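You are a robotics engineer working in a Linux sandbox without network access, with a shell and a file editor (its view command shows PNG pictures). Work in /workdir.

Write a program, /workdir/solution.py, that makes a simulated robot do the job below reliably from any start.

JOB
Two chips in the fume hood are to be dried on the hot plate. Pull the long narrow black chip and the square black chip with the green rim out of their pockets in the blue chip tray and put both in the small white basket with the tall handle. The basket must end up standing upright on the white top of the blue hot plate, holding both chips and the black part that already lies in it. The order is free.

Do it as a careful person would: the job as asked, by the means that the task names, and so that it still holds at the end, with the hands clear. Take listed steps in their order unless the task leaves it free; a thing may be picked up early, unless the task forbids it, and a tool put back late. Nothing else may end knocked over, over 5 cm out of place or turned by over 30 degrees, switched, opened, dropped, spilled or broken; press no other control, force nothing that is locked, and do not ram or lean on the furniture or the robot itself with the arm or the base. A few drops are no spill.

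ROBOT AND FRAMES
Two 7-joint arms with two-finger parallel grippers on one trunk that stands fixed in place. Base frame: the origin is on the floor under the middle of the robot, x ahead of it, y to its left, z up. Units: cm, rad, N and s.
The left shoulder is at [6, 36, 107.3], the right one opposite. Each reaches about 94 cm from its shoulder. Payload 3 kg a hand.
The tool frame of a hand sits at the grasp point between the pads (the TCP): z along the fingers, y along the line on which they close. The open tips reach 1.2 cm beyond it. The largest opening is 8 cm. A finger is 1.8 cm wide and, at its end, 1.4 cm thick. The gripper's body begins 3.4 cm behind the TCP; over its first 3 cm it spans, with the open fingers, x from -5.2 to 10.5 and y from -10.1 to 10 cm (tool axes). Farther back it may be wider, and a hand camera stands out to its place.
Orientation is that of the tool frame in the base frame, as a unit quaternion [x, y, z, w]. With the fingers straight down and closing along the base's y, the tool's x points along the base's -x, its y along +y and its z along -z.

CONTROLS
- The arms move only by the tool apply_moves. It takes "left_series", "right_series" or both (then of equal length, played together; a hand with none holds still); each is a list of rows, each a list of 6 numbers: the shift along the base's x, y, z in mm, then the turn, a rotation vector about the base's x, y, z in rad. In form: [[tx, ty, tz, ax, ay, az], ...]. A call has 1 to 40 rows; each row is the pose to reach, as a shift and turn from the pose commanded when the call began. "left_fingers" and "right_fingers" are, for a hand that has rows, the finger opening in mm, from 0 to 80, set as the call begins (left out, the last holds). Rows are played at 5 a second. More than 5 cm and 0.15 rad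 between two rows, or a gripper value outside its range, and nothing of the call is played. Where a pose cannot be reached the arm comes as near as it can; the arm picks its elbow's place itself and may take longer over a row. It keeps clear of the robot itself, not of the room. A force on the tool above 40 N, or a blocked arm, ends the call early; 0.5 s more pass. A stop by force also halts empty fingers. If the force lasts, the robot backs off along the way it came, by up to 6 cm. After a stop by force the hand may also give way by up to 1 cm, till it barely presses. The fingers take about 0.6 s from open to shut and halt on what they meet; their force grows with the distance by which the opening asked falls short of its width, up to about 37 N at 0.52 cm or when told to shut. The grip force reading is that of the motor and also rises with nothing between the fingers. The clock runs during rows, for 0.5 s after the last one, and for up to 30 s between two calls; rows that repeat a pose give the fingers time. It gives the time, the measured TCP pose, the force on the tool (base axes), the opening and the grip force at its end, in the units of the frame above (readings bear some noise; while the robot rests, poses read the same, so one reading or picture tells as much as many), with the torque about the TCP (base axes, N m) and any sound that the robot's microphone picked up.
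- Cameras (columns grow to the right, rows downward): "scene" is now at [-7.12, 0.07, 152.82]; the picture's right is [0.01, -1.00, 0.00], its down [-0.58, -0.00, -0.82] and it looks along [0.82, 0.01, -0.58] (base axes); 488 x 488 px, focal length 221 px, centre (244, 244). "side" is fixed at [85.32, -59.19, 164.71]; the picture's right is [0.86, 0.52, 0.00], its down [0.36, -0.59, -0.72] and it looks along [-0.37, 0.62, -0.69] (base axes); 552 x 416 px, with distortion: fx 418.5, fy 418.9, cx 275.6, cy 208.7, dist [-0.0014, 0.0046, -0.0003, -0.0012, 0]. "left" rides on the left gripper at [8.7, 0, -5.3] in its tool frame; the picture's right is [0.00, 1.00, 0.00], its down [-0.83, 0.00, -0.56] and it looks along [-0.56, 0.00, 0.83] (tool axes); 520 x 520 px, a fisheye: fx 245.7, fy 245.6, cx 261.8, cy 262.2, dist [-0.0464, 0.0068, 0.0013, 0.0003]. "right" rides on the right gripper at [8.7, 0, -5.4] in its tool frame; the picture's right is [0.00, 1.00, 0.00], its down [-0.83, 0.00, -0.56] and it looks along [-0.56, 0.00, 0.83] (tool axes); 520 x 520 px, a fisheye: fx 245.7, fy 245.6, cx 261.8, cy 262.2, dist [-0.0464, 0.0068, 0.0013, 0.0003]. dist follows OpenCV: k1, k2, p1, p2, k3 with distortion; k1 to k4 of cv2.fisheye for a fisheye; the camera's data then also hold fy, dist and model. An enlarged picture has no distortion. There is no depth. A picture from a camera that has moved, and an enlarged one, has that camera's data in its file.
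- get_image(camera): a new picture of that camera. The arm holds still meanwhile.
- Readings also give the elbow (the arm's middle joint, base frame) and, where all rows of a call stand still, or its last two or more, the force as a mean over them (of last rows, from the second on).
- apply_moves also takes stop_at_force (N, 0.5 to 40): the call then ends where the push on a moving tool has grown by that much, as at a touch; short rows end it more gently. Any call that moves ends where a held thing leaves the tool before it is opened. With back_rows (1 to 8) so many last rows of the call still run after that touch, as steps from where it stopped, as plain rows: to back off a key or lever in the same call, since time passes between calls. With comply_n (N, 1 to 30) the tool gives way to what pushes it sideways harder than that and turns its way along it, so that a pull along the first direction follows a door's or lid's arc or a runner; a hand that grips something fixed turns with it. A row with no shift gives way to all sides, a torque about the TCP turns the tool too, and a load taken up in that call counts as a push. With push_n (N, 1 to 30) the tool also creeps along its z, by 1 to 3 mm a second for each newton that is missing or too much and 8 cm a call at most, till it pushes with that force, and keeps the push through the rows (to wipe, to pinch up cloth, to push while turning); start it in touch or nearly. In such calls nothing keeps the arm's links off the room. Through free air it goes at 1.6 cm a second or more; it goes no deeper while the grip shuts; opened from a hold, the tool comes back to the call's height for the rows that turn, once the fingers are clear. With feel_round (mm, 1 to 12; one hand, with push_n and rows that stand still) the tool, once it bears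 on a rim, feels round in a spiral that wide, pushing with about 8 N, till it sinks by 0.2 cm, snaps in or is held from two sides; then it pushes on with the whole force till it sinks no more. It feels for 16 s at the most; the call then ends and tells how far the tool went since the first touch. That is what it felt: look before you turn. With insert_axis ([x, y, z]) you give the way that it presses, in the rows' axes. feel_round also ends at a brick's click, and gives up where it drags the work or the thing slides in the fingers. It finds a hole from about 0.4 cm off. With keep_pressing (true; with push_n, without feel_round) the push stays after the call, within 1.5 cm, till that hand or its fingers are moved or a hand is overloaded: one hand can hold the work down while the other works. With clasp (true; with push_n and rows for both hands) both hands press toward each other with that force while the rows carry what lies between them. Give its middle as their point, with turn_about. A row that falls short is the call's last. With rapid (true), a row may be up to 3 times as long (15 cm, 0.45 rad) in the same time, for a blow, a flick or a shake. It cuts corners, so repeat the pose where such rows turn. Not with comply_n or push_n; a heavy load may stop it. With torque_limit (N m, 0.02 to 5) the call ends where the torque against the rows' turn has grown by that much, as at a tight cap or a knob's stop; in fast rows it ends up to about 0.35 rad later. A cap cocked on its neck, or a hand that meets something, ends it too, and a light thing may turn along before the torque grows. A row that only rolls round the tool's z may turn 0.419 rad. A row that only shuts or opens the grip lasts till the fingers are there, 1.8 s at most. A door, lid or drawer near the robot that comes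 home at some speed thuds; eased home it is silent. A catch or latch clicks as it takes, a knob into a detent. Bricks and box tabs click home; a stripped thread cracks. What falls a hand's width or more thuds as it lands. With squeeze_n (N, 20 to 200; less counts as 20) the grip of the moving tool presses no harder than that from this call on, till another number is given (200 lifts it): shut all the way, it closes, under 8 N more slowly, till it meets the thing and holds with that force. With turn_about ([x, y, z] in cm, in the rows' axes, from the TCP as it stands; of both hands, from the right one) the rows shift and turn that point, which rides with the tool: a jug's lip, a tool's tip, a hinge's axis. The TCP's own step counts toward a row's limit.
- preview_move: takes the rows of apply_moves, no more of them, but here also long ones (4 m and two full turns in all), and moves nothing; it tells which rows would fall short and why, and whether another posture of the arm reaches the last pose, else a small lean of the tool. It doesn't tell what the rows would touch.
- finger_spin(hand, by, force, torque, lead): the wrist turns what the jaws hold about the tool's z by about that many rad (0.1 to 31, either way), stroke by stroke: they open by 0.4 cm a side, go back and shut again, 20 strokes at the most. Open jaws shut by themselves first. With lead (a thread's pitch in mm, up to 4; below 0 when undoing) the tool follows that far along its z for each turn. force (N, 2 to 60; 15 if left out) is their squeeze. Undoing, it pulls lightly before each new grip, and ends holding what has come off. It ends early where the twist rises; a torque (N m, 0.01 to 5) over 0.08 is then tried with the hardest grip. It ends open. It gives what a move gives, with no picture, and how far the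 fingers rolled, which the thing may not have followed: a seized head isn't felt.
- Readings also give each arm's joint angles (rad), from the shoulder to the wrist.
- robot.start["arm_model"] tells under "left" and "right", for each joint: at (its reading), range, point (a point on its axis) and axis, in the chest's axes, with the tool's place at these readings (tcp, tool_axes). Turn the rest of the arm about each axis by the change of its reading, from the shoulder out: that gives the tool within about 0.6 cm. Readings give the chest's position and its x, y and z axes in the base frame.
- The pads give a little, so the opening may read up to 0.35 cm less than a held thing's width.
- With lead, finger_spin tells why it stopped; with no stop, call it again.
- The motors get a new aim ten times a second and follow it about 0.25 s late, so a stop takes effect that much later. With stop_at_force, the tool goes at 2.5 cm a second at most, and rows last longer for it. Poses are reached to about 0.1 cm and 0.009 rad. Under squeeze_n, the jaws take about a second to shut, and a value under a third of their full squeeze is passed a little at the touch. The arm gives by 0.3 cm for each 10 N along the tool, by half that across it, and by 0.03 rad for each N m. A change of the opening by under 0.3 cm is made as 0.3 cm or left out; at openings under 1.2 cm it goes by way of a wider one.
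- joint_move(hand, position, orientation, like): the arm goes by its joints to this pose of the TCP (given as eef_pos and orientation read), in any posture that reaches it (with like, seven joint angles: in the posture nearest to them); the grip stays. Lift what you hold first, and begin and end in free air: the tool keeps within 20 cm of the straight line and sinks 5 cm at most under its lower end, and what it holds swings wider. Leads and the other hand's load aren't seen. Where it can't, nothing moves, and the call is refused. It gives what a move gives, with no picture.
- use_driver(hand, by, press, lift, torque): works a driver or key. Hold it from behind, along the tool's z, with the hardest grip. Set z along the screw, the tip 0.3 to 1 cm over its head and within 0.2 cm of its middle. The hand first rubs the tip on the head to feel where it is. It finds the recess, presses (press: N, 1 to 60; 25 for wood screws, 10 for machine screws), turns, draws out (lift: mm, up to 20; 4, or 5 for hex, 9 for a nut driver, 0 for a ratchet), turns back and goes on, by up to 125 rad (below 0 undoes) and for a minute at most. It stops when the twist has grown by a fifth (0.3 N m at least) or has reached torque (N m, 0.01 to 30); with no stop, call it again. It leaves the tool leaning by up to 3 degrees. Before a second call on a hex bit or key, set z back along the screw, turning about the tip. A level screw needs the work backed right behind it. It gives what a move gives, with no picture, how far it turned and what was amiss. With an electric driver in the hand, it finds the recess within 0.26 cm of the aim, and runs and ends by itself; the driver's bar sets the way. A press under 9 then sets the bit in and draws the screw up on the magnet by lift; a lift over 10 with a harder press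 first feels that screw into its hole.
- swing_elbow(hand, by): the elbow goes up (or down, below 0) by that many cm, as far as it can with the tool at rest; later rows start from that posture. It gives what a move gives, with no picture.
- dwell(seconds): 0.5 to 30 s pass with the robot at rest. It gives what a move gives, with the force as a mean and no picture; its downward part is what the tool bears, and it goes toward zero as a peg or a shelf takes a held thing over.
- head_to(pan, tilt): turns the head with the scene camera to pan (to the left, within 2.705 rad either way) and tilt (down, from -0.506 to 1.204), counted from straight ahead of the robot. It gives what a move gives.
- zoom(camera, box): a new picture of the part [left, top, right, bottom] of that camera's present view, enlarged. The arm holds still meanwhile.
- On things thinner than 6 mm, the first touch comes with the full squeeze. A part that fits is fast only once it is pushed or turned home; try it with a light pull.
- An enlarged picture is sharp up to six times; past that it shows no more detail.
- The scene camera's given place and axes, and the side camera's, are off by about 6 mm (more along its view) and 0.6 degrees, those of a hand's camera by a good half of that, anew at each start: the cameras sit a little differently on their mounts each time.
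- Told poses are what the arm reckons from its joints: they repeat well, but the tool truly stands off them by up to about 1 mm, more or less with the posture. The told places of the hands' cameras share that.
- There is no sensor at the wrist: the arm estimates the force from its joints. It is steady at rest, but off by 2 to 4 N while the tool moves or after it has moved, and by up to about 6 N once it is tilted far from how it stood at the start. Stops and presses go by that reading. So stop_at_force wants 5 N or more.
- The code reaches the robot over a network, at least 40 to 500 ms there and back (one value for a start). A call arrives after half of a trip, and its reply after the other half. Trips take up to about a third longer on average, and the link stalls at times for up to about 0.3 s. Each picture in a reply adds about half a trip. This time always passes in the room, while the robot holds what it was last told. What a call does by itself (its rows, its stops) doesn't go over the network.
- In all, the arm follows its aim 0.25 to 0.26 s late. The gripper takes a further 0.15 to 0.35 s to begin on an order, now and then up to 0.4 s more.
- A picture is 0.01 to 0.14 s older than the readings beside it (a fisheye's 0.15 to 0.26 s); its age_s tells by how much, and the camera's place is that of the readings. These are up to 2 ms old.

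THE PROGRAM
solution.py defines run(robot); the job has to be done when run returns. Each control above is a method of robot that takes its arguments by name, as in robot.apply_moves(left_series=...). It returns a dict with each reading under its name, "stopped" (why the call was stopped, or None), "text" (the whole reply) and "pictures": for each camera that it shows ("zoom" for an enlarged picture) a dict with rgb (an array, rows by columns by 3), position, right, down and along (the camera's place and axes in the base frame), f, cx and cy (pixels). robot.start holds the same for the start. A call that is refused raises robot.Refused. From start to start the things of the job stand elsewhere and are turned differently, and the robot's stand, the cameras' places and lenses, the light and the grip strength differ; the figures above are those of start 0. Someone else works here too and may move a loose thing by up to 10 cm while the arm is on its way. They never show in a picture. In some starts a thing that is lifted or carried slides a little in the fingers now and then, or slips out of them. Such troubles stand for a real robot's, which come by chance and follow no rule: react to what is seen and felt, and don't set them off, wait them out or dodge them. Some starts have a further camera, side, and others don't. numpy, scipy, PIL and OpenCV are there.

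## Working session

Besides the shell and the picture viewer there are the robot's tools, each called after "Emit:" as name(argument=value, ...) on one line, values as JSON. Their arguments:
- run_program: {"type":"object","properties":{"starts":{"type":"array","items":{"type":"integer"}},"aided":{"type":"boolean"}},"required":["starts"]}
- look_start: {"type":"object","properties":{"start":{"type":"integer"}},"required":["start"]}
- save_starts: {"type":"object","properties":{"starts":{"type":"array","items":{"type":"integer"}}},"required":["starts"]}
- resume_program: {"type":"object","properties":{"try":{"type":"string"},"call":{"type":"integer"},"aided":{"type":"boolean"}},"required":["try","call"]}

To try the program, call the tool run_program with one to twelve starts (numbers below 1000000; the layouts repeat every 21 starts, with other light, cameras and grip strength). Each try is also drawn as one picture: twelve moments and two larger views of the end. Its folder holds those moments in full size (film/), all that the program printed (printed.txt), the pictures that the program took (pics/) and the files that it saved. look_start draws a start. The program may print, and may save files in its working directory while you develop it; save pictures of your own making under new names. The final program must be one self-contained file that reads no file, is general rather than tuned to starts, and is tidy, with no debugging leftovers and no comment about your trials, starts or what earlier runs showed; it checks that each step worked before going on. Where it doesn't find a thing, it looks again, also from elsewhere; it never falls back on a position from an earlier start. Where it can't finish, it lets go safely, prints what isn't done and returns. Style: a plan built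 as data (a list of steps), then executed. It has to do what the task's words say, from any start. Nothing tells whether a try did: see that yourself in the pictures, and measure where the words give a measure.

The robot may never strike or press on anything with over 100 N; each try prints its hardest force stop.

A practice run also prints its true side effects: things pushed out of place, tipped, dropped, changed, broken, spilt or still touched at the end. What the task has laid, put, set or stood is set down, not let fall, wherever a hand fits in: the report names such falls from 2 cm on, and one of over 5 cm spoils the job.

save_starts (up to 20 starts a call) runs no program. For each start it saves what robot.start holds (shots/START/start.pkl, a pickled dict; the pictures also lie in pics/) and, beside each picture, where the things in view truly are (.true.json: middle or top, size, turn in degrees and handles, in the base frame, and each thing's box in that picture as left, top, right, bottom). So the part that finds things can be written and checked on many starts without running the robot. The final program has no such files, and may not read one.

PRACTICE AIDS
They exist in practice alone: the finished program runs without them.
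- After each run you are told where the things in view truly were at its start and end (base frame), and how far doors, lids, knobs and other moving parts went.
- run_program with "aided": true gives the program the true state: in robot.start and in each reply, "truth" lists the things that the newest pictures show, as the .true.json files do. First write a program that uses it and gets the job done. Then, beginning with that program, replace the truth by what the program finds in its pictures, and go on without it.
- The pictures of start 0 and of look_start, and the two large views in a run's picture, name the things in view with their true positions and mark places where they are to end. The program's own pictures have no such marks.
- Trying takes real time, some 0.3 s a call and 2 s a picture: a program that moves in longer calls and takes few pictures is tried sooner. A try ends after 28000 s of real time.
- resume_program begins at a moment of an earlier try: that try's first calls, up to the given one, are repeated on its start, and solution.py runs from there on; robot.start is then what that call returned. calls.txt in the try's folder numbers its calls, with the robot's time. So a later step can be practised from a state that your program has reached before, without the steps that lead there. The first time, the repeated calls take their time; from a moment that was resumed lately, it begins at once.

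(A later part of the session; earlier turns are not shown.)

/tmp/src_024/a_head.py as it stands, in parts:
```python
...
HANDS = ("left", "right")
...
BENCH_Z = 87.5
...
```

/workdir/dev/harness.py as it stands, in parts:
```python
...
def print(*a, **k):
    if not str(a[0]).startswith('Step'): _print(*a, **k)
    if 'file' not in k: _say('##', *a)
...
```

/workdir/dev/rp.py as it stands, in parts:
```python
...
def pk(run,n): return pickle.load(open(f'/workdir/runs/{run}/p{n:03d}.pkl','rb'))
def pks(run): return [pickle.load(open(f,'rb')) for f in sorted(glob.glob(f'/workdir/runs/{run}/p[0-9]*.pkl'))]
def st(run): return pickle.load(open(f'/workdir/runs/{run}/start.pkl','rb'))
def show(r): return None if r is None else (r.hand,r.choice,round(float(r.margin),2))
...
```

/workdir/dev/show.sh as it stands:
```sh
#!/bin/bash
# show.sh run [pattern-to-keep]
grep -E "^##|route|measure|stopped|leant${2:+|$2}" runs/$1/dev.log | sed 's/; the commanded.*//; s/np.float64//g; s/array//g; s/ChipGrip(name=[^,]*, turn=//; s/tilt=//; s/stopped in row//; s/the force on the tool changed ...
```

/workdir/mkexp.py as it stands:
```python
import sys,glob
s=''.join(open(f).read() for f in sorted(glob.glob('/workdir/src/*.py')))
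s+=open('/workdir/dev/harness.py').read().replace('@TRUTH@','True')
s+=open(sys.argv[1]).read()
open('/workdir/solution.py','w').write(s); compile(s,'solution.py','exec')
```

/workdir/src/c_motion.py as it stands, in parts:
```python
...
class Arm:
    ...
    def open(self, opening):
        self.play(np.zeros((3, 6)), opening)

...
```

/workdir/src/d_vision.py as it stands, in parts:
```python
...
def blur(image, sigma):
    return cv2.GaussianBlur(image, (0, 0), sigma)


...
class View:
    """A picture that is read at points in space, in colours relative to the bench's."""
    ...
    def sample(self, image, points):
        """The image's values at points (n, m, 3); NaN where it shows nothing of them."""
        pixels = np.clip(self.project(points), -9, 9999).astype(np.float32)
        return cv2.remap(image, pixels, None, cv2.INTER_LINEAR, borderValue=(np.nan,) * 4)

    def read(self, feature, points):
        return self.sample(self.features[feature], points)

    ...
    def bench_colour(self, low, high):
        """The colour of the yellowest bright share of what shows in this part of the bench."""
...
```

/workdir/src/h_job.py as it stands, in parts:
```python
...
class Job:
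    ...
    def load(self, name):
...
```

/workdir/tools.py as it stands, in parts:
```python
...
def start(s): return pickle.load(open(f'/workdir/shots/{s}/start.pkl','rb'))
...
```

Emit:
run_program(starts=[100,101,102,103,104,105], aided=true)

```text
start 100: the program ran to its end; ended at 943 s after 667 calls; force stops 0; side effects: none; picture: runs/026_start100/film.png
truly, at the start (base frame, cm): long chip middle [64.0, -2.0, 88.5], turned -42.0 degrees; dipping basket middle [86.3, -25.6, 95.2], turned 93.0 degrees; ball grid chip middle [62.5, -6.0, 88.1], turned -90.0 degrees; blue hot plate top top [75.0, 27.0, 97.0], turned -90.0 degrees; blue hot plate heat dial middle [61.7, 20.6, 92.2], turned to 0.0 degrees (shut 0.0, open 240.0)
truly, at the end (base frame, cm): long chip middle [73.3, 28.6, 97.8], turned 42.0 degrees; dipping basket middle [74.0, 26.4, 104.7], turned 37.0 degrees; ball grid chip middle [74.3, 26.7, 99.0], turned 37.0 degrees; blue hot plate top top [75.0, 27.0, 97.0], turned -90.0 degrees; blue hot plate plug middle [49.8, 67.4, 103.0], turned -90.0 degrees
truly, parts that move: blue hot plate heat dial turns from 0 (shut) to 240 (open) degrees: 0 at the start, 0 to 0 on the way, 0 at the end; blue hot plate power switch turns from -13 (shut) to 13 (open) degrees: -13 at the start, -13 to -13 on the way, -13 at the end; second fume hood right socket flap turns from 0 (shut) to 120 (open) degrees: 0 at the start, 0 to 0 on the way, 0 at the end; second fume hood nitrogen valve turns from 0 (shut) to 90 (open) degrees: 0 at the start, 0 to 0 on the way, 0 at the end; third fume hood left upper socket flap turns from 0 (shut) to 120 (open) degrees: 0 at the start, 0 to 0 on the way, 0 at the end
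Setback: the fingers do not hold the basket
Setback: what the right hand held has slipped out
Setback: what the right hand held has slipped out
Setback: what the right hand held has slipped out
Setback: the right hand's camera does not find the square chip
Setback: what the right hand held has slipped out
Setback: the right hand did not get through: the held thing left the tool
Setback: the fingers do not hold the square chip
Setback: the basket is not to be seen
Setback: the basket is not to be seen
Setback: the basket is not to be seen
Not done: stand the basket on the hot plate

start 101: the program ran to its end; ended at 585 s after 332 calls; force stops 0; side effects: none; picture: runs/026_start101/film.png
truly, at the start (base frame, cm): long chip middle [54.2, -9.9, 88.5], turned 82.0 degrees; dipping basket middle [69.4, -18.6, 95.2], turned 23.0 degrees; ball grid chip middle [47.5, -16.0, 88.1], turned -90.0 degrees; blue hot plate top top [60.0, 17.0, 97.0], turned -90.0 degrees; blue hot plate heat dial middle [46.7, 10.6, 92.2], turned to 0.0 degrees (shut 0.0, open 240.0); blue hot plate power switch middle [47.2, 24.4, 92.5], turned to -13.0 degrees (shut -13.0, open 13.0); blue hot plate middle [59.0, 17.0, 92.2], turned -90.0 degrees; chip tray middle [50.0, -11.0, 87.8], turned -90.0 degrees
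truly, at the end (base frame, cm): long chip middle [60.6, 18.6, 99.4], turned -77.0 degrees; dipping basket middle [60.0, 17.1, 104.7], turned 12.0 degrees; ball grid chip middle [60.2, 16.1, 99.0], turned 88.0 degrees; blue hot plate top top [60.0, 17.0, 97.0], turned -90.0 degrees; blue hot plate plug middle [34.8, 57.4, 103.0], turned -90.0 degrees; blue hot plate cord middle [44.0, 43.3, 89.6]; blue hot plate power switch middle [47.2, 24.4, 92.5], turned to -13.0 degrees (shut -13.0, open 13.0)
truly, parts that move: blue hot plate heat dial turns from 0 (shut) to 240 (open) degrees: 0 at the start, 0 to 0 on the way, 0 at the end; blue hot plate power switch turns from -13 (shut) to 13 (open) degrees: -13 at the start, -13 to -13 on the way, -13 at the end; first fume hood nitrogen valve turns from 0 (shut) to 90 (open) degrees: 0 at the start, 0 to 0 on the way, 0 at the end
Setback: joint_move was refused: it found no way there; nothing moved
Setback: what the left hand held has slipped out
Setback: what the left hand held has slipped out
Setback: what the left hand held has slipped out
Done: the basket stands on the hot plate with both chips.

start 102: the program ran to its end; ended at 548 s after 344 calls; force stops 0; side effects: none; picture: runs/026_start102/film.png
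truly, at the start (base frame, cm): long chip middle [50.3, -6.8, 88.6], turned -116.0 degrees; dipping basket middle [72.8, -19.0, 95.2], turned -32.0 degrees; ball grid chip middle [47.5, -11.0, 88.1], turned -90.0 degrees; blue hot plate top top [60.0, 22.0, 97.0], turned -90.0 degrees; second fume hood sash middle [42.7, -13.5, 177.8], slid to 55.0 (shut 0.0, open 55.0); chip tray middle [50.0, -6.0, 87.8], turned -90.0 degrees
truly, at the end (base frame, cm): long chip middle [60.4, 21.9, 99.2], turned 116.0 degrees; dipping basket middle [59.9, 21.8, 104.7], turned -1.0 degrees; ball grid chip middle [58.9, 21.3, 99.6], turned -65.0 degrees; blue hot plate top top [60.0, 22.0, 97.0], turned -90.0 degrees; blue hot plate plug middle [34.8, 62.4, 103.0], turned -90.0 degrees; blue hot plate cord middle [44.0, 48.3, 89.6]; blue hot plate power switch middle [47.2, 29.4, 92.5], turned to -13.0 degrees (shut -13.0, open 13.0); blue hot plate heat dial middle [46.7, 15.6, 92.2], turned to 0.0 degrees (shut 0.0, open 240.0)
truly, parts that move: second fume hood sash slides from 0 (shut) to 550 (open) mm: 550 at the start, 550 to 550 on the way, 550 at the end; blue hot plate power switch turns from -13 (shut) to 13 (open) degrees: -13 at the start, -13 to -13 on the way, -13 at the end; first fume hood nitrogen valve turns from 0 (shut) to 90 (open) degrees: 0 at the start, 0 to 0 on the way, 0 at the end; blue hot plate heat dial turns from 0 (shut) to 240 (open) degrees: 0 at the start, 0 to 0 on the way, 0 at the end
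Setback: what the left hand held has slipped out
Setback: what the left hand held has slipped out
Setback: what the left hand held has slipped out
Setback: what the left hand held has slipped out
Setback: what the left hand held has slipped out
Setback: the fingers do not hold the square chip
Done: the basket stands on the hot plate with both chips.

start 103: the program ran to its end; ended at 255 s after 178 calls; force stops 0; side effects: none; picture: runs/026_start103/film.png
truly, at the start (base frame, cm): long chip middle [51.9, -9.5, 88.5], turned -46.0 degrees; dipping basket middle [55.5, -35.3, 95.2], turned -135.0 degrees; ball grid chip middle [47.5, -16.0, 88.1], turned -90.0 degrees; blue hot plate top top [60.0, 17.0, 97.0], turned -90.0 degrees; second fume hood sash middle [42.7, -18.5, 177.8], slid to 55.0 (shut 0.0, open 55.0)
truly, at the end (base frame, cm): long chip middle [58.2, 17.4, 99.2], turned 8.0 degrees; dipping basket middle [59.0, 16.9, 104.7], turned -74.0 degrees; ball grid chip middle [59.5, 15.6, 99.4], turned -74.0 degrees; blue hot plate top top [60.0, 17.0, 97.0], turned -90.0 degrees; blue hot plate plug middle [34.8, 57.4, 103.0], turned -90.0 degrees; blue hot plate cord middle [44.0, 43.3, 89.6]; blue hot plate power switch middle [47.2, 24.4, 92.5], turned to -13.0 degrees (shut -13.0, open 13.0)
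truly, parts that move: second fume hood sash slides from 0 (shut) to 550 (open) mm: 550 at the start, 550 to 550 on the way, 550 at the end; first fume hood nitrogen valve turns from 0 (shut) to 90 (open) degrees: 0 at the start, 0 to 0 on the way, 0 at the end; blue hot plate power switch turns from -13 (shut) to 13 (open) degrees: -13 at the start, -13 to -13 on the way, -13 at the end; blue hot plate heat dial turns from 0 (shut) to 240 (open) degrees: 0 at the start, 0 to 0 on the way, 0 at the end; second fume hood right socket flap turns from 0 (shut) to 120 (open) degrees: 0 at the start, 0 to 0 on the way, 0 at the end; first fume hood water valve turns from 0 (shut) to 90 (open) degrees: 0 at the start, 0 to 0 on the way, 0 at the end; second fume hood socket switch turns from -13 (shut) to 13 (open) degrees: 13 at the start, 13 to 13 on the way, 13 at the end
Setback: what the left hand held has slipped out
Setback: what the left hand held has slipped out
Done: the basket stands on the hot plate with both chips.

start 104: the program ran to its end; ended at 406 s after 218 calls; force stops 0; side effects: none; picture: runs/026_start104/film.png
truly, at the start (base frame, cm): long chip middle [67.8, -21.7, 88.3], turned 0.0 degrees; dipping basket middle [64.6, -31.6, 95.2], turned -10.0 degrees; ball grid chip middle [62.5, -21.0, 88.1], turned -90.0 degrees; blue hot plate top top [75.0, 12.0, 97.0], turned -90.0 degrees
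truly, at the end (base frame, cm): long chip middle [75.1, 11.3, 99.2], turned 83.0 degrees; dipping basket middle [74.5, 12.6, 104.7], turned -9.0 degrees; ball grid chip middle [73.0, 13.6, 99.3], turned -9.0 degrees; blue hot plate top top [75.0, 12.0, 97.0], turned -90.0 degrees; blue hot plate plug middle [49.8, 52.4, 103.0], turned -90.0 degrees; first fume hood nitrogen valve middle [49.8, 65.6, 118.0], turned to 0.0 degrees (shut 0.0, open 90.0); blue hot plate cord middle [59.0, 38.3, 89.6]
truly, parts that move: first fume hood nitrogen valve turns from 0 (shut) to 90 (open) degrees: 0 at the start, 0 to 0 on the way, 0 at the end; blue hot plate heat dial turns from 0 (shut) to 240 (open) degrees: 0 at the start, 0 to 0 on the way, 0 at the end; blue hot plate power switch turns from -13 (shut) to 13 (open) degrees: -13 at the start, -13 to -13 on the way, -13 at the end
Setback: what the right hand held has slipped out
Setback: the fingers do not hold the square chip
Setback: what the left hand held has slipped out
Setback: what the right hand held has slipped out
Done: the basket stands on the hot plate with both chips.

start 105: the program ran to its end; ended at 453 s after 294 calls; force stops 0; side effects: none; picture: runs/026_start105/film.png
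truly, at the start (base frame, cm): long chip middle [62.7, -7.2, 88.5], turned -35.0 degrees; dipping basket middle [65.6, -30.6, 95.2], turned -19.0 degrees; ball grid chip middle [57.5, -11.0, 88.1], turned -90.0 degrees; blue hot plate top top [70.0, 22.0, 97.0], turned -90.0 degrees; blue hot plate heat dial middle [56.7, 15.6, 92.2], turned to 0.0 degrees (shut 0.0, open 240.0); blue hot plate power switch middle [57.2, 29.4, 92.5], turned to -13.0 degrees (shut -13.0, open 13.0)
truly, at the end (base frame, cm): long chip middle [70.5, 22.6, 99.2], turned -44.0 degrees; dipping basket middle [69.7, 22.3, 104.7], turned -25.0 degrees; ball grid chip middle [78.7, 9.8, 87.7], turned 112.0 degrees; blue hot plate top top [70.0, 22.0, 97.0], turned -90.0 degrees; blue hot plate plug middle [44.8, 62.4, 103.0], turned -90.0 degrees; blue hot plate cord middle [54.0, 48.3, 89.6]; blue hot plate power switch middle [57.2, 29.4, 92.5], turned to -13.0 degrees (shut -13.0, open 13.0)
truly, parts that move: blue hot plate heat dial turns from 0 (shut) to 240 (open) degrees: 0 at the start, 0 to 0 on the way, 0 at the end; blue hot plate power switch turns from -13 (shut) to 13 (open) degrees: -13 at the start, -13 to -13 on the way, -13 at the end
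Setback: what the right hand held has slipped out
Setback: what the right hand held has slipped out
Setback: what the right hand held has slipped out
Setback: neither arm has a free way for this
Setback: neither arm has a free way for this
Setback: neither arm has a free way for this
Setback: neither arm has a free way for this
Setback: neither arm has a free way for this
Setback: neither arm has a free way for this
Not done: lay the long chip in the basket
```

```bash
cd /workdir && cat > dev/story.sh <<'E'
#!/bin/bash
# story.sh run : steps, setbacks, with the true state at each
W=${W:-150} /workdir/dev/show.sh $1 "truth (long|ball|dipp)" | awk '/truth/{last[$2]=$0; next} /^ +[0-9]+ /&&!/leant/{next} {if(/##/){s=""; for(k in last) s=s" |"substr(last[k],12); if(s!="") print "      "s; delete last}; print}' | sed 's/ball grid chip/sq/; s/dipping basket/bk/; s/long chip \[/lg [/; s/ margin/ m/; s/ \[[-0-9. ]*\] cpu.*//; s/  */ /g; s/## Step: /> /; s/## Setback:/ !!/'
E
chmod +x dev/story.sh; dev/story.sh 026_start100
```

```text
 | bk [86.3, -25.6, 95.2] 93.0 tilt 0 | sq [62.5, -6.0, 88.1] -90.0 tilt 0 | lg [64.0, -2.0, 88.5] -42.0 tilt 6
> check the head's camera against a hand's
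 route right (0, 0, 10, 17) m 1.00
 measure right square chip found [62.51 -5.99 87.9 89.61] ERR [ 0.01 0.01 -0.39]
> stand the basket within easy reach
 route right (([ 63. , -24.5, 87.5, 5.7]), 270, 20, (-88.0525266400303)) m 1.00
 measure right basket found [ 86.18 -25.75 87.5 92.25] ERR [-0.13 -0.05 -0.75]
 measure right basket found [ 86.23 -25.77 87.5 91.86] ERR [-0.08 -0.07 -1.14]
 | bk [63.0, -24.6, 95.2] 5.0 tilt 0
> look closer for what is missing
 route right (0, 20, 10, 17) m 1.00
 measure right basket found None ERR None
 | bk [68.1, -22.6, 95.2] 69.0 tilt 0
> look closer for what is missing
 route right (0, 0, 10, 17) m 1.00
 measure right basket found None ERR None
> look closer for what is missing
 route right (0, 0, 10, 17) m 1.00
 measure right basket found [ 67.9 -22.8 87.5 159. ] ERR [-0.16 -0.11 0. ]
> stand the basket within easy reach
 route right (([ 73.5 , -16.5 , 87.5 , 8.05]), 270, 20, (-150.94833924578012)) m 0.69
 measure right basket found [ 68.07 -22.85 87.5 69. ] ERR [ 0.01 -0.16 0. ]
 measure right basket found [ 68.1 -22.8 87.5 69.36] ERR [ 0.03 -0.11 0.36]
 !! the fingers do not hold the basket
> look closer for what is missing
 route right (0, 0, 10, 17) m 1.00
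 measure right basket found [ 67.9 -22.98 87.5 67.89] ERR [-0.06 -0.08 0.89]
 | bk [68.0, -22.8, 95.2] 67.0 tilt 0
> stand the basket within easy reach
 route right (([ 59.5 , -16.5 , 87.5 , 10.01]), 270, 20, (-57.883404417173324)) m 0.96
 measure right basket found [ 67.77 -22.95 87.5 67.14] ERR [-0.19 -0.06 0.14]
 measure right basket found [ 67.87 -22.95 87.5 67.11] ERR [-0.09 -0.06 0.11]
 | bk [59.4, -16.6, 95.2] 10.0 tilt 0
> look closer for what is missing
 route right (0, 0, 10, 17) m 1.00
 measure right basket found None ERR None
> look closer for what is missing
 route right (0, 0, 10, 17) m 1.00
 measure right basket found None ERR None
 | bk [70.9, -12.2, 95.2] 96.0 tilt 0 | sq [62.5, -5.9, 88.1] -90.0 tilt 0 | lg [64.0, -1.8, 88.5] -42.0 tilt 6
> look closer for what is missing
 route right (0, 20, 10, 17) m 1.00
 measure right basket found [78.22 -5.75 87.5 39.39] ERR [-0.2 0.01 -0.61]
 | bk [78.5, -5.7, 95.2] 40.0 tilt 0 | sq [62.6, -5.8, 88.1] -89.0 tilt 0 | lg [64.0, -1.7, 88.5] -41.0 tilt 6
> lay the long chip in the basket
 route right (0, 0), 0, False) m 1.00
 measure right long chip found [ 64.06 -1.7 87.9 140.25] ERR [0.06 0. 1.25]
 | sq [62.5, -5.8, 88.1] -89.0 tilt 0 | lg [64.1, -1.7, 89.8] -40.0 tilt 6
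## DROP chip0
 | lg [64.0, -1.7, 88.5] -40.0 tilt 6
 !! what the right hand held has slipped out
> lay the long chip in the basket
 route right (180, 0), 0, False) m 1.00
 measure right long chip found [ 64.04 -1.76 87.9 139.86] ERR [ 0.04 -0.06 -0.14]
 measure right basket found [ 78.45 -5.78 87.5 -140.25] ERR [ 0.03 -0.01 -0.25]
 measure right basket found [ 78.48 -5.65 87.5 -141.36] ERR [ 0.05 0.11 -1.36]
 | sq [62.7, -5.5, 88.1] -89.0 tilt 0 | lg [78.4, -5.8, 91.3] 40.0 tilt 50
## DROP chip0
 | lg [79.2, -5.1, 89.7] 40.0 tilt 0
 !! what the right hand held has slipped out
> look closer for what is missing
 route right (40, 20, 10, 23) m 1.00
 measure right long chip found None ERR None
> lay the square chip in the basket
 route right (0, 0), 0, False) m 1.00
 measure right square chip found [62.66 -5.56 87.9 0.39] ERR [-0.04 -0.06 -0.61]
 | sq [64.1, -5.5, 98.4] -89.0 tilt 6
## DROP chip1
 | sq [67.5, -6.4, 88.3] -105.0 tilt 175
 !! what the right hand held has slipped out
> lay the square chip in the basket
 route right (270, 0), 0, False) m 0.53
 measure right square chip found None ERR None
 !! the right hand's camera does not find the square chip
> lay the square chip in the basket
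 route right (270, 25.0), 0, False) m 0.74
 measure right square chip found [67.51 -6.54 87.9 75.75] ERR [ 0.01 -0.14 0.75]
 | sq [67.4, -6.5, 89.4] -104.0 tilt 175
## DROP chip1
 | sq [68.8, -6.9, 88.4] -105.0 tilt 180
 !! what the right hand held has slipped out
> stand the basket within easy reach
 route right (([ 78.5 , 1.5 , 87.5 , -12.73]), 0, 35, (-52.83569083213203)) m 1.00
 measure right basket found [78.48 -5.85 87.5 39.39] ERR [ 0.05 -0.08 -0.61]
 measure right basket found [78.43 -5.82 87.5 40.11] ERR [ 0. -0.06 0.11]
 | bk [78.6, 1.4, 97.8] -12.0 tilt 0 | lg [79.5, 1.2, 92.3] -12.0 tilt 0
## DROP basket
 | bk [79.2, 1.5, 95.3] -16.0 tilt 0 | lg [80.5, 3.4, 88.3] -11.0 tilt 180
 !! the right hand did not get through: the held thing left the tool
 | bk [78.8, -5.4, 95.2] 37.0 tilt 0 | lg [78.1, -3.3, 88.3] 42.0 tilt 180
> lay the square chip in the basket
 route left (180, 0), -20, False) m 0.13
 measure left square chip found [68.79 -6.95 87.9 75. ] ERR [-0.01 -0.05 0. ]
 | sq [69.8, -9.6, 88.1] -96.0 tilt 168
 !! the fingers do not hold the square chip
 | sq [69.8, -9.6, 88.1] -95.0 tilt 169
> lay the square chip in the basket
 route right (270, 0), 0, False) m 0.05
 measure right square chip found [69.87 -9.54 87.9 -4.5 ] ERR [0.07 0.06 0.5 ]
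 measure right basket found [78.78 -5.6 87.5 37.14] ERR [ 0.06 -0.14 0.14]
 measure right basket found [ 78.7 -5.52 87.5 -143.64] ERR [-0.02 -0.06 -0.64]
 | sq [79.1, -5.2, 89.5] 36.0 tilt 180
> stand the basket on the hot plate
 route left (([73.85, 26.4 , 97. , 37.11]), 270, 50, (0.0)) m 0.48
 measure left basket found [78.65 -5.42 87.5 36.36] ERR [-0.07 0.04 -0.64]
 measure left basket found [78.67 -5.32 87.5 36.39] ERR [-0.05 0.14 -0.61]
 | bk [74.0, 26.4, 104.7] 37.0 tilt 0 | sq [74.3, 26.7, 99.0] 37.0 tilt 180 | lg [73.3, 28.6, 97.8] 42.0 tilt 180
> look closer for what is missing
 route right (-40, 20, 10, 17) m 1.00
 measure right basket found None ERR None
> look closer for what is missing
 route left (0, 0, 10, 17) m 1.00
 measure left basket found None ERR None
> look closer for what is missing
 route left (0, 0, 10, 17) m 1.00
 measure left basket found None ERR None
> look closer for what is missing
 route right (40, 0, 10, 17) m 1.00
 measure right basket found None ERR None
> stand the basket on the hot plate
 !! the basket is not to be seen
> stand the basket on the hot plate
 !! the basket is not to be seen
> stand the basket on the hot plate
 !! the basket is not to be seen
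## Not done: stand the basket on the hot plate
```

```bash
cd /workdir && dev/story.sh 026_start105
```

```text
 | bk [65.6, -30.6, 95.2] -19.0 tilt 0 | sq [57.5, -11.0, 88.1] -90.0 tilt 0 | lg [62.7, -7.2, 88.5] -35.0 tilt 6
> check the head's camera against a hand's
 route right (0, 0, 10, 17) m 1.00
 measure right square chip found [ 57.54 -11.21 87.9 0.36] ERR [ 0.04 -0.21 0.36]
> lay the long chip in the basket
 route right (180, 0), 0, False) m 1.00
 measure right long chip found [ 62.71 -7.44 87.9 146.25] ERR [ 0.01 -0.24 1.25]
 measure right basket found [ 65.4 -30.7 87.5 -19.11] ERR [-0.11 -0.13 -0.11]
 measure right basket found [ 65.35 -30.65 87.5 -108.75] ERR [-0.16 -0.08 0.25]
 | lg [65.1, -30.5, 91.7] -19.0 tilt 45
## DROP chip0
 | lg [65.7, -31.0, 89.7] -28.0 tilt 0
 !! what the right hand held has slipped out
> look closer for what is missing
 route right (0, 20, 10, 23) m 1.00
 measure right long chip found None ERR None
> lay the square chip in the basket
 route right (0, 0), 0, False) m 1.00
 measure right square chip found [ 57.48 -11.09 87.9 -0.39] ERR [-0.02 -0.09 -0.39]
 measure right basket found [ 65.35 -30.67 87.5 -18.75] ERR [-0.15 -0.11 0.25]
 measure right basket found [ 65.3 -30.6 87.5 161.25] ERR [-0.2 -0.03 0.25]
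 | sq [65.2, -30.5, 91.5] -108.0 tilt 45 | lg [65.6, -31.0, 89.7] -27.0 tilt 1
## DROP chip1
 | sq [65.4, -30.6, 90.3] -108.0 tilt 0 | lg [65.5, -31.0, 89.7] -27.0 tilt 0
 !! what the right hand held has slipped out
> look closer for what is missing
 route right (0, 20, 10, 23) m 1.00
 measure right square chip found None ERR None
> stand the basket on the hot plate
 route right (([ 69.7 , 22.55, 97. , -18.39]), 90, 50, (0.0)) m 1.00
 measure right basket found [ 65.55 -30.47 87.5 -18.39] ERR [0.04 0.09 0.61]
 measure right basket found [ 65.45 -30.55 87.5 -19.11] ERR [-0.06 0.02 -0.11]
 | bk [67.7, -3.6, 107.1] -18.0 tilt 0 | sq [67.6, -3.6, 102.2] -108.0 tilt 0 | lg [67.7, -3.9, 101.6] -27.0 tilt 0
## DROP basket
 | bk [74.3, 3.2, 95.2] 20.0 tilt 0 | sq [78.7, 9.8, 87.7] 112.0 tilt 180 | lg [74.8, 4.0, 89.7] 2.0 tilt 0
 !! what the right hand held has slipped out
> stand the basket on the hot plate
 route right (([69.7 , 22.55, 97. , 51. ]), 0, 50, (30.0)) m 0.57
 measure right basket found [74.28 3.13 87.5 20.61] ERR [ 0.07 -0.04 0.61]
 measure right basket found [74.18 3.15 87.5 20.25] ERR [-0.03 -0.01 0.25]
 | bk [69.8, 22.7, 104.7] 51.0 tilt 0 | lg [69.8, 23.6, 99.2] 33.0 tilt 0
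> stand the basket within easy reach
 route right (([ 71. , -26.33, 87.5 , 4.23]), 0, 50, (-47.515656991680004)) m 0.40
 measure right basket found [69.8 22.62 97. 51.39] ERR [ 0.06 -0.01 0.39]
 measure right basket found [69.7 22.64 97. 51.75] ERR [-0.04 0.02 0.75]
 | bk [71.0, -26.3, 95.2] 5.0 tilt 0 | lg [71.6, -25.7, 89.7] -14.0 tilt 0
> stand the basket within easy reach
 !! neither arm has a free way for this
> stand the basket within easy reach
 !! neither arm has a free way for this
> stand the basket within easy reach
 !! neither arm has a free way for this
> lay the long chip in the basket
 !! neither arm has a free way for this
> lay the long chip in the basket
 !! neither arm has a free way for this
> lay the long chip in the basket
 !! neither arm has a free way for this
> stand the basket on the hot plate
 route right (([ 69.7 , 22.55, 97. , -25.14]), 90, 50, (-30.0)) m 0.81
 measure right basket found [ 70.85 -26.2 87.5 4.5 ] ERR [-0.05 0.11 -0.5 ]
 measure right basket found [ 70.9 -26.25 87.5 4.5 ] ERR [-0. 0.06 -0.5 ]
 | bk [69.7, 22.3, 104.7] -25.0 tilt 0 | lg [70.5, 22.6, 99.2] -44.0 tilt 0
## Not done: lay the long chip in the basket
```

```bash
cd /workdir && grep "find basket" runs/026_start100/dev.log | cut -c1-90 | head -24; cat > dev/v4.py <<'E'
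exec(open('/workdir/dev/rp.py').read())
from PIL import Image
run=sys.argv[1]; ns=[int(n) for n in sys.argv[2].split(',')]
tiles=[]
for n in ns:
    p=pk(run,n); k=list(p['pics'])[0]; im=p['pics'][k]['rgb']; s=420/im.shape[0]
    tiles.append(cv2.resize(im,None,fx=s,fy=s)[:420])
Image.fromarray(np.hstack(tiles)).save('/tmp/s.png')
E
python3 - <<'E'
exec(open('/workdir/dev/rp.py').read())
for p in pks('026_start100')[:40]: print(p['n'],p['control'],p['args'].get('box'),end=' | ')
E
```

```text
      find basket zoom span 6 score 0.58 [ 86.28 -24.13  87.5   93.39]
      find basket zoom span 6 score 0.57 [ 86.27 -24.13  87.5   93.36]
      find basket zoom span 6 score 0.58 [ 86.48 -25.4   87.5   93.75]
      find basket fish span 6 score 0.90 [ 86.18 -25.75  87.5   92.25]
      find basket fish span 22 score 0.80 [ 86.23 -25.77  87.5   91.86]
      find basket zoom span 6 score 0.51 no
      find basket zoom span 6 score 0.30 no
      find basket zoom span 6 score 0.24 no
      find basket zoom span 6 score 0.25 no
      find basket zoom span 6 score 0.20 no
      find basket zoom span 6 score 0.26 no
      find basket fish span 28 score 0.04 no
      find basket zoom span 6 score 0.53 no
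      find basket zoom span 6 score 0.30 no
      find basket zoom span 6 score 0.25 no
      find basket zoom span 6 score 0.24 no
      find basket zoom span 6 score 0.20 no
      find basket zoom span 6 score 0.19 no
      find basket fish span 28 score 0.21 no
      find basket zoom span 6 score 0.53 no
      find basket zoom span 6 score 0.30 no
      find basket zoom span 6 score 0.23 no
      find basket zoom span 6 score 0.25 no
      find basket zoom span 6 score 0.20 no
2 get_image None | 5 get_image None | 8 get_image None | 9 zoom [84, 216, 423, 311] | 10 zoom [273, 199, 316, 244] | 11 zoom [236, 253, 276, 279] | 12 zoom [226, 251, 266, 276] | 18 get_image None | 19 get_image None | 25 get_image None | 26 zoom [84, 216, 423, 311] | 27 zoom [273, 199, 316, 244] | 28 zoom [236, 253, 276, 279] | 29 zoom [226, 251, 265, 276] | 30 zoom [84, 216, 423, 311] | 31 zoom [275, 198, 319, 243] | 32 zoom [238, 253, 278, 279] | 33 zoom [228, 251, 268, 276] | 39 get_image None | 41 get_image None | 43 get_image None | 64 zoom [84, 216, 423, 311] | 65 zoom [279, 223, 333, 278] | 66 zoom [236, 226, 282, 283] | 67 zoom [329, 187, 380, 228] | 68 zoom [339, 190, 393, 232] | 69 zoom [341, 187, 394, 227] | 70 zoom [162, 198, 216, 254] | 71 zoom [279, 250, 323, 275] | 72 zoom [238, 253, 279, 279] | 78 get_image None | 84 zoom [84, 216, 423, 311] | 85 zoom [274, 217, 324, 269] | 86 zoom [236, 226, 282, 283] | 87 zoom [338, 190, 392, 232] | 88 zoom [329, 187, 380, 228] | 89 zoom [341, 187, 393, 228] | 90 zoom [164, 196, 217, 251] | 91 zoom [238, 253, 278, 279] | 92 zoom [274, 245, 316, 268] | 
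```

```bash
cd /workdir && python3 dev/v4.py 026_start100 10,65,41,78 && python3 - <<'E'
from PIL import Image
import pickle,numpy as np
a=Image.open('/tmp/s.png'); w=Image.fromarray(pickle.load(open('/workdir/runs/026_start100/p064.pkl','rb'))['pics']['zoom']['rgb'])
print(w.size)
c=Image.new('RGB',(max(a.width,w.width),a.height+w.height)); c.paste(a,(0,0)); c.paste(w,(0,a.height)); c.save('/tmp/s.png')
E
```

```text
(488, 488)
```

View /tmp/s.png

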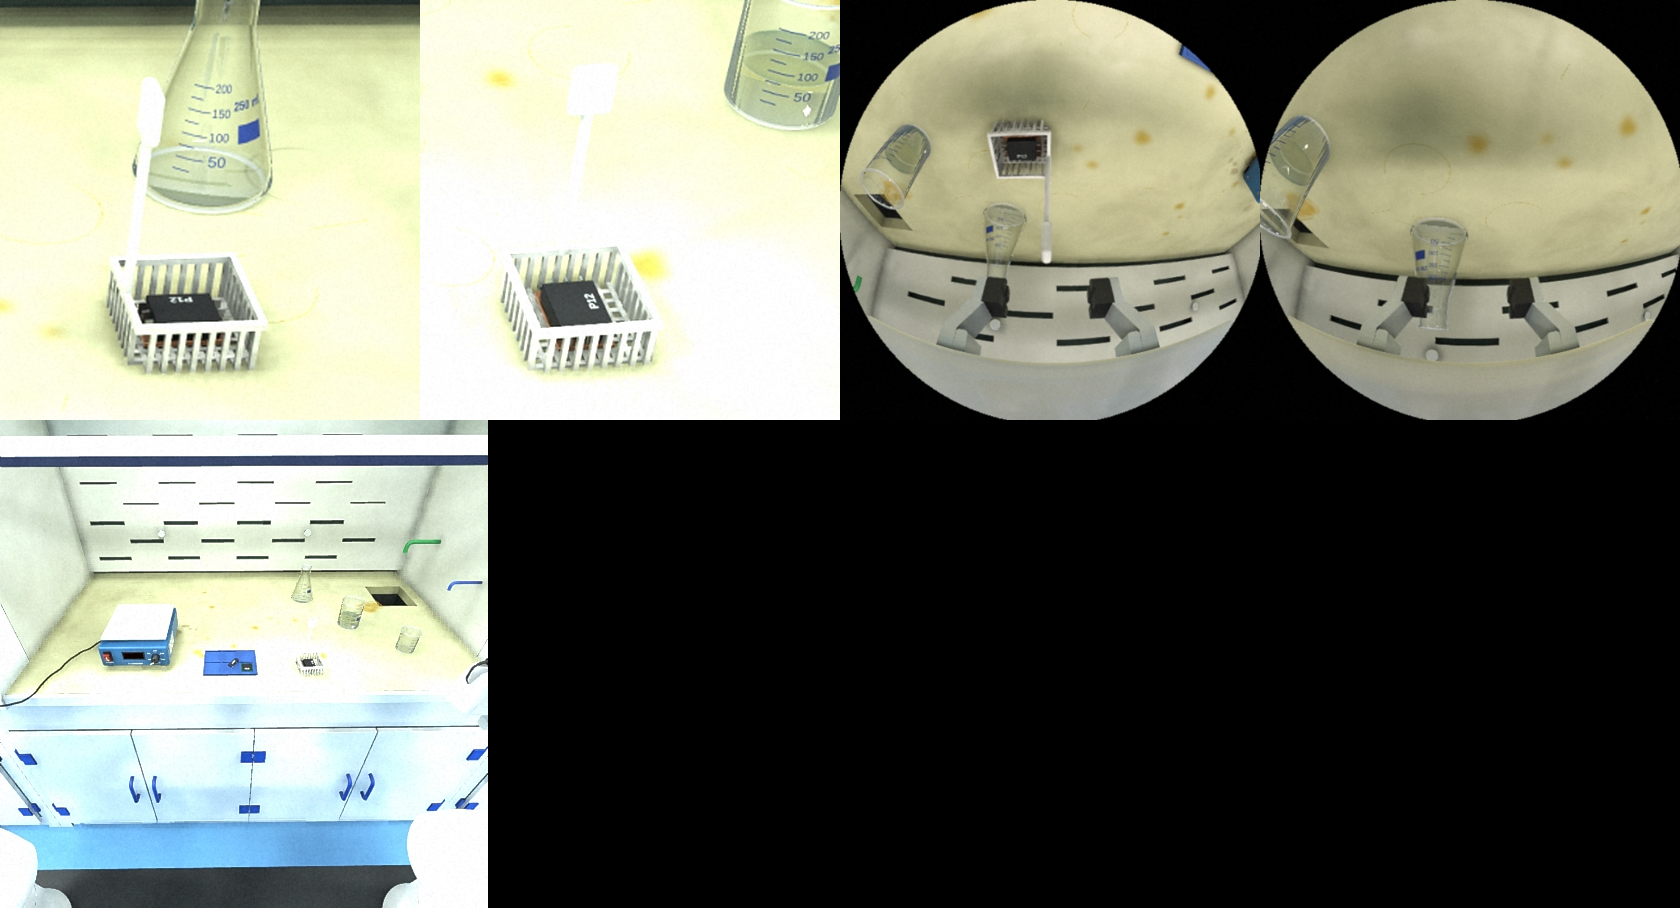

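```bash
cd /workdir && python3 - <<'E'
exec(open('/workdir/dev/rp.py').read())
seen={}
for d in sorted(glob.glob('runs/01[89]*')+glob.glob('runs/02[046]*')):
    run=d[5:]; s=int(run.split('start')[1])
    try: S=st(run)
    except: continue
    P=[pickle.load(open(f,'rb')) for f in sorted(glob.glob(d+'/p[0-9]*.pkl'))[:5]]
    whole=[p for p in P if 'scene' in p['pics']][0]['pics']['scene']; w=[p for p in P if 'zoom' in p['pics']]
    if not w: continue
    v=View(w[0]['pics']['zoom']); c=v.bench_colour((55,-40),(100,30))
    seen[s]=(c.round().tolist(), int(whole['rgb'].mean()), int(S['pictures']['scene']['rgb'].mean()), int(S['pictures']['left']['rgb'].mean()),int(S['pictures']['right']['rgb'].mean()))
for s,v in sorted(seen.items(),key=lambda e:e[1][0][1]): print(s,*v,end='\n')
E
ls shots | tr '\n' ' '
```

```text
60 [170.0, 169.0, 133.0] 141 143 120 108
46 [168.0, 171.0, 133.0] 133 131 119 118
69 [163.0, 171.0, 136.0] 138 138 122 117
55 [170.0, 172.0, 135.0] 135 133 111 124
48 [170.0, 173.0, 130.0] 135 136 111 116
54 [178.0, 177.0, 131.0] 135 132 108 107
64 [178.0, 177.0, 132.0] 139 140 118 123
56 [182.0, 178.0, 134.0] 147 144 114 125
70 [176.0, 178.0, 144.0] 144 145 119 133
103 [177.0, 179.0, 140.0] 139 134 132 145
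65 [188.0, 182.0, 141.0] 148 148 125 123
49 [180.0, 183.0, 142.0] 143 146 117 123
57 [185.0, 185.0, 141.0] 145 145 82 119
63 [187.0, 185.0, 140.0] 141 141 117 118
67 [190.0, 185.0, 147.0] 145 146 108 128
47 [192.0, 187.0, 144.0] 160 159 109 118
52 [175.0, 187.0, 150.0] 138 137 123 117
74 [179.0, 187.0, 148.0] 144 142 116 130
44 [187.0, 188.0, 140.0] 158 157 112 121
51 [183.0, 188.0, 147.0] 149 150 103 119
101 [170.0, 188.0, 145.0] 149 146 113 114
104 [188.0, 189.0, 151.0] 144 143 123 127
79 [198.0, 190.0, 146.0] 142 152 134 118
59 [184.0, 192.0, 160.0] 159 158 114 113
102 [182.0, 192.0, 153.0] 150 149 140 125
50 [203.0, 194.0, 147.0] 161 162 110 123
105 [188.0, 194.0, 149.0] 145 144 141 126
66 [200.0, 197.0, 154.0] 162 162 131 126
45 [193.0, 199.0, 158.0] 158 155 133 131
61 [203.0, 200.0, 151.0] 159 153 119 127
68 [196.0, 200.0, 157.0] 159 156 122 106
58 [199.0, 203.0, 168.0] 152 152 119 128
73 [210.0, 203.0, 158.0] 157 153 124 130
53 [196.0, 206.0, 169.0] 161 161 127 123
62 [215.0, 217.0, 175.0] 155 164 137 123
100 [254.0, 254.0, 219.0] 198 198 123 128
0 1 10 11 12 13 14 15 16 17 18 19 2 20 3 4 5 6 7 8 9 
```

Emit:
save_starts(starts=[200,201,202,203,204,205,206,207,208,209,210,211,212,213,214,215,216,217,218,219])

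```text
shots/200: start.pkl, pics/000_scene.true.json, pics/000_right.true.json, pics/000_left.true.json, pics/000_side.true.json
shots/201: start.pkl, pics/000_scene.true.json, pics/000_right.true.json, pics/000_left.true.json, pics/000_side.true.json
shots/202: start.pkl, pics/000_scene.true.json, pics/000_right.true.json, pics/000_left.true.json, pics/000_side.true.json
shots/203: start.pkl, pics/000_scene.true.json, pics/000_right.true.json, pics/000_left.true.json, pics/000_side.true.json
shots/204: start.pkl, pics/000_scene.true.json, pics/000_right.true.json, pics/000_left.true.json, pics/000_side.true.json
shots/205: start.pkl, pics/000_scene.true.json, pics/000_right.true.json, pics/000_left.true.json, pics/000_side.true.json
shots/206: start.pkl, pics/000_scene.true.json, pics/000_right.true.json, pics/000_left.true.json, pics/000_side.true.json
shots/207: start.pkl, pics/000_scene.true.json, pics/000_right.true.json, pics/000_left.true.json, pics/000_side.true.json
shots/208: start.pkl, pics/000_scene.true.json, pics/000_right.true.json, pics/000_left.true.json, pics/000_side.true.json
shots/209: start.pkl, pics/000_scene.true.json, pics/000_right.true.json, pics/000_left.true.json, pics/000_side.true.json
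shots/210: start.pkl, pics/000_scene.true.json, pics/000_right.true.json, pics/000_left.true.json, pics/000_side.true.json
shots/211: start.pkl, pics/000_scene.true.json, pics/000_right.true.json, pics/000_left.true.json, pics/000_side.true.json
shots/212: start.pkl, pics/000_scene.true.json, pics/000_right.true.json, pics/000_left.true.json, pics/000_side.true.json
shots/213: start.pkl, pics/000_scene.true.json, pics/000_right.true.json, pics/000_left.true.json, pics/000_side.true.json
shots/214: start.pkl, pics/000_scene.true.json, pics/000_right.true.json, pics/000_left.true.json, pics/000_side.true.json
shots/215: start.pkl, pics/000_scene.true.json, pics/000_right.true.json, pics/000_left.true.json, pics/000_side.true.json
shots/216: start.pkl, pics/000_scene.true.json, pics/000_right.true.json, pics/000_left.true.json, pics/000_side.true.json
shots/217: start.pkl, pics/000_scene.true.json, pics/000_right.true.json, pics/000_left.true.json, pics/000_side.true.json
shots/218: start.pkl, pics/000_scene.true.json, pics/000_right.true.json, pics/000_left.true.json, pics/000_side.true.json
shots/219: start.pkl, pics/000_scene.true.json, pics/000_right.true.json, pics/000_left.true.json, pics/000_side.true.json
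```

Emit:
save_starts(starts=[220,221,222,223,224,225,226,227,228,229,230,231,232,233,234,235,236,237,238,239])

```text
shots/220: start.pkl, pics/000_scene.true.json, pics/000_right.true.json, pics/000_left.true.json, pics/000_side.true.json
shots/221: start.pkl, pics/000_scene.true.json, pics/000_right.true.json, pics/000_left.true.json, pics/000_side.true.json
shots/222: start.pkl, pics/000_scene.true.json, pics/000_right.true.json, pics/000_left.true.json, pics/000_side.true.json
shots/223: start.pkl, pics/000_scene.true.json, pics/000_right.true.json, pics/000_left.true.json, pics/000_side.true.json
shots/224: start.pkl, pics/000_scene.true.json, pics/000_right.true.json, pics/000_left.true.json, pics/000_side.true.json
shots/225: start.pkl, pics/000_scene.true.json, pics/000_right.true.json, pics/000_left.true.json, pics/000_side.true.json
shots/226: start.pkl, pics/000_scene.true.json, pics/000_right.true.json, pics/000_left.true.json, pics/000_side.true.json
shots/227: start.pkl, pics/000_scene.true.json, pics/000_right.true.json, pics/000_left.true.json, pics/000_side.true.json
shots/228: start.pkl, pics/000_scene.true.json, pics/000_right.true.json, pics/000_left.true.json, pics/000_side.true.json
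shots/229: start.pkl, pics/000_scene.true.json, pics/000_right.true.json, pics/000_left.true.json, pics/000_side.true.json
shots/230: start.pkl, pics/000_scene.true.json, pics/000_right.true.json, pics/000_left.true.json, pics/000_side.true.json
shots/231: start.pkl, pics/000_scene.true.json, pics/000_right.true.json, pics/000_left.true.json, pics/000_side.true.json
shots/232: start.pkl, pics/000_scene.true.json, pics/000_right.true.json, pics/000_left.true.json, pics/000_side.true.json
shots/233: start.pkl, pics/000_scene.true.json, pics/000_right.true.json, pics/000_left.true.json, pics/000_side.true.json
shots/234: start.pkl, pics/000_scene.true.json, pics/000_right.true.json, pics/000_left.true.json, pics/000_side.true.json
shots/235: start.pkl, pics/000_scene.true.json, pics/000_right.true.json, pics/000_left.true.json, pics/000_side.true.json
shots/236: start.pkl, pics/000_scene.true.json, pics/000_right.true.json, pics/000_left.true.json, pics/000_side.true.json
shots/237: start.pkl, pics/000_scene.true.json, pics/000_right.true.json, pics/000_left.true.json, pics/000_side.true.json
shots/238: start.pkl, pics/000_scene.true.json, pics/000_right.true.json, pics/000_left.true.json, pics/000_side.true.json
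shots/239: start.pkl, pics/000_scene.true.json, pics/000_right.true.json, pics/000_left.true.json, pics/000_side.true.json
```

```bash
cd /workdir && python3 - <<'E'
import pickle,glob,numpy as np
R={}
for d in glob.glob('shots/*'):
    S=pickle.load(open(d+'/start.pkl','rb')); s=int(d[6:])
    for k,p in S['pictures'].items():
        im=np.asarray(p['rgb'],float)
        if k in('left','right'):
            r,c=np.indices(im.shape[:2]); im=im[np.hypot(r-260,c-260)<230]
        m=im.reshape(-1,3).mean(0)
        R.setdefault(k,[]).append((int(m.mean()),s,round(float((im.reshape(-1,3)[:,1]>250).mean()),2),round(m[0]/m[2],2)))
for k,v in R.items():
    v.sort(); print(k,len(v),'low',v[:5],'med',v[len(v)//2],'high',v[-6:]); v.sort(key=lambda e:e[3]); print('   cast',v[:2],v[-2:])
E
```

```text
scene 61 low [(116, 11, 0.0, np.float64(0.87)), (124, 214, 0.0, np.float64(0.91)), (131, 0, 0.0, np.float64(1.0)), (132, 15, 0.0, np.float64(1.03)), (132, 237, 0.0, np.float64(1.0))] med (146, 212, 0.0, np.float64(0.86)) high [(158, 207, 0.02, np.float64(0.93)), (161, 203, 0.05, np.float64(0.92)), (161, 220, 0.01, np.float64(0.84)), (162, 210, 0.06, np.float64(0.96)), (163, 200, 0.03, np.float64(0.98)), (170, 14, 0.09, np.float64(0.83))]
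   cast [(151, 4, 0.02, np.float64(0.72)), (141, 235, 0.0, np.float64(0.76))] [(151, 208, 0.01, np.float64(1.04)), (156, 227, 0.01, np.float64(1.07))]
right 61 low [(111, 228, 0.0, np.float64(0.98)), (124, 201, 0.0, np.float64(0.99)), (128, 3, 0.0, np.float64(0.9)), (129, 209, 0.0, np.float64(0.86)), (130, 224, 0.0, np.float64(0.9))] med (150, 13, 0.0, np.float64(0.86)) high [(174, 200, 0.03, np.float64(1.04)), (175, 5, 0.06, np.float64(0.89)), (175, 12, 0.05, np.float64(1.0)), (181, 214, 0.13, np.float64(0.98)), (186, 203, 0.19, np.float64(0.88)), (205, 223, 0.4, np.float64(0.94))]
   cast [(171, 220, 0.01, np.float64(0.78)), (143, 218, 0.0, np.float64(0.8))] [(164, 217, 0.08, np.float64(1.08)), (153, 225, 0.0, np.float64(1.11))]
left 61 low [(112, 219, 0.0, np.float64(0.93)), (121, 11, 0.0, np.float64(0.91)), (125, 210, 0.0, np.float64(0.89)), (130, 15, 0.0, np.float64(0.99)), (130, 225, 0.0, np.float64(1.09))] med (148, 202, 0.0, np.float64(0.88)) high [(166, 4, 0.01, np.float64(0.85)), (168, 9, 0.02, np.float64(0.89)), (169, 220, 0.0, np.float64(0.82)), (173, 238, 0.09, np.float64(0.96)), (179, 12, 0.11, np.float64(1.0)), (193, 17, 0.26, np.float64(0.92))]
   cast [(169, 220, 0.0, np.float64(0.82)), (163, 235, 0.01, np.float64(0.83))] [(141, 229, 0.0, np.float64(1.06)), (130, 225, 0.0, np.float64(1.09))]
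side 61 low [(120, 4, 0.0, np.float64(0.89)), (121, 211, 0.0, np.float64(0.93)), (122, 217, 0.0, np.float64(1.02)), (135, 206, 0.0, np.float64(0.96)), (137, 239, 0.0, np.float64(0.85))] med (155, 7, 0.01, np.float64(0.97)) high [(178, 2, 0.08, np.float64(0.86)), (178, 228, 0.15, np.float64(1.1)), (180, 9, 0.09, np.float64(0.93)), (181, 202, 0.08, np.float64(0.97)), (181, 215, 0.15, np.float64(1.0)), (199, 207, 0.37, np.float64(0.96))]
   cast [(163, 1, 0.01, np.float64(0.81)), (154, 214, 0.01, np.float64(0.82))] [(151, 15, 0.01, np.float64(1.06)), (178, 228, 0.15, np.float64(1.1))]
```

```bash
cd /workdir && python3 - <<'E'
exec(open('/workdir/dev/rp.py').read())
r,c=np.indices((520,520)); M=np.hypot(r-260,c-260)<230
for run in ['026_start103','026_start105','024_start66','020_start57']:
    S=st(run); print(run)
    for h in HANDS:
        out=['start %d'%S['pictures'][h]['rgb'][M].mean()]
        for p in pks(run):
            if h in p['pics']:
                im=p['pics'][h]['rgb']; s='%d'%im[M].mean()
                if 'measure' in p: s+='(b%d)'%View(p['pics'][h]).bench_colour(p['expected'][:2]-12,p['expected'][:2]+20)[1]
                out.append(s)
        print('  ',h,*out[:22])
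E
```

```text
026_start103
   left start 162 154 171 166(b217) 164 166 160(b199) 170(b202) 148(b188) 158(b211) 153(b186)
   right start 183 180 193 180(b213) 175 202 181(b215) 184 183 184(b231) 187(b237)
026_start105
   left start 177 182
   right start 158 160 158 155(b207) 165 149 155(b203) 168(b209) 150(b204) 166(b213) 161(b216) 160(b206) 158(b217) 150(b193) 156(b206) 153(b204) 159(b198) 149(b199) 149(b167) 135(b176) 164(b219) 151(b203)
024_start66
   left start 163 180
   right start 156 150 155 164(b204) 167 141 149(b195) 142(b162) 144(b186) 146(b171) 167(b196)
020_start57
   left start 101 118 125 119(b158) 114 117 104(b144) 102(b139) 110(b150) 99(b138)
   right start 147 146 143 148(b170) 142(b175)
```

```bash
cd /workdir && cat > dev/expo.py <<'E'

def run(robot):
    for pan, tilt in ((0, 0.65), (0, 0.65), (0, 0.3), (0, 0.0), (0, 1.15), (0.6, 0.5), (0, 0.65)):
        robot.head_to(pan=pan, tilt=tilt)
        v = View(robot.get_image(camera="scene")["pictures"]["scene"])
        pts = np.array([[[70, -50, BENCH_Z], [100, -20, BENCH_Z], [110, 0, 110]]], float)
        print(pan, tilt, int(v.rgb.mean()), v.sample(blur(v.rgb, 2), pts).round().tolist())
E
python3 mkexp.py dev/expo.py
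```

```text
(no output)
```

Emit:
run_program(starts=[100], aided=true)

```text
start 100: the program ran to its end; ended at 11 s after 14 calls; force stops 0; side effects: none; picture: runs/029_start100/film.png
truly, at the start (base frame, cm): long chip middle [64.0, -2.0, 88.5], turned -42.0 degrees; dipping basket middle [86.3, -25.6, 95.2], turned 93.0 degrees; ball grid chip middle [62.5, -6.0, 88.1], turned -90.0 degrees; blue hot plate top top [75.0, 27.0, 97.0], turned -90.0 degrees; blue hot plate heat dial middle [61.7, 20.6, 92.2], turned to 0.0 degrees (shut 0.0, open 240.0)
truly, at the end (base frame, cm): long chip middle [64.0, -2.0, 88.5], turned -42.0 degrees; dipping basket middle [86.3, -25.6, 95.2], turned 93.0 degrees; ball grid chip middle [62.5, -6.0, 88.1], turned -90.0 degrees; blue hot plate top top [75.0, 27.0, 97.0], turned -90.0 degrees; blue hot plate heat dial middle [61.7, 20.6, 92.2], turned to 0.0 degrees (shut 0.0, open 240.0)
truly, parts that move: blue hot plate heat dial turns from 0 (shut) to 240 (open) degrees: 0 at the start, 0 to 0 on the way, 0 at the end
0 0.65 198 [[[251.0, 253.0, 206.0], [254.0, 254.0, 214.0], [197.0, 209.0, 188.0]]]
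0 0.65 198 [[[252.0, 253.0, 206.0], [254.0, 254.0, 215.0], [195.0, 207.0, 186.0]]]
0 0.3 217 [[[253.0, 254.0, 213.0], [255.0, 254.0, 222.0], [191.0, 201.0, 182.0]]]
0 0.0 223 [[[254.0, 254.0, 222.0], [254.0, 254.0, 229.0], [169.0, 176.0, 164.0]]]
0 1.15 203 [[[246.0, 251.0, 200.0], [253.0, 254.0, 207.0], [nan, nan, nan]]]
0.6 0.5 211 [[[nan, nan, nan], [254.0, 254.0, 216.0], [190.0, 201.0, 181.0]]]
0 0.65 198 [[[252.0, 254.0, 205.0], [253.0, 254.0, 213.0], [193.0, 204.0, 184.0]]]
```

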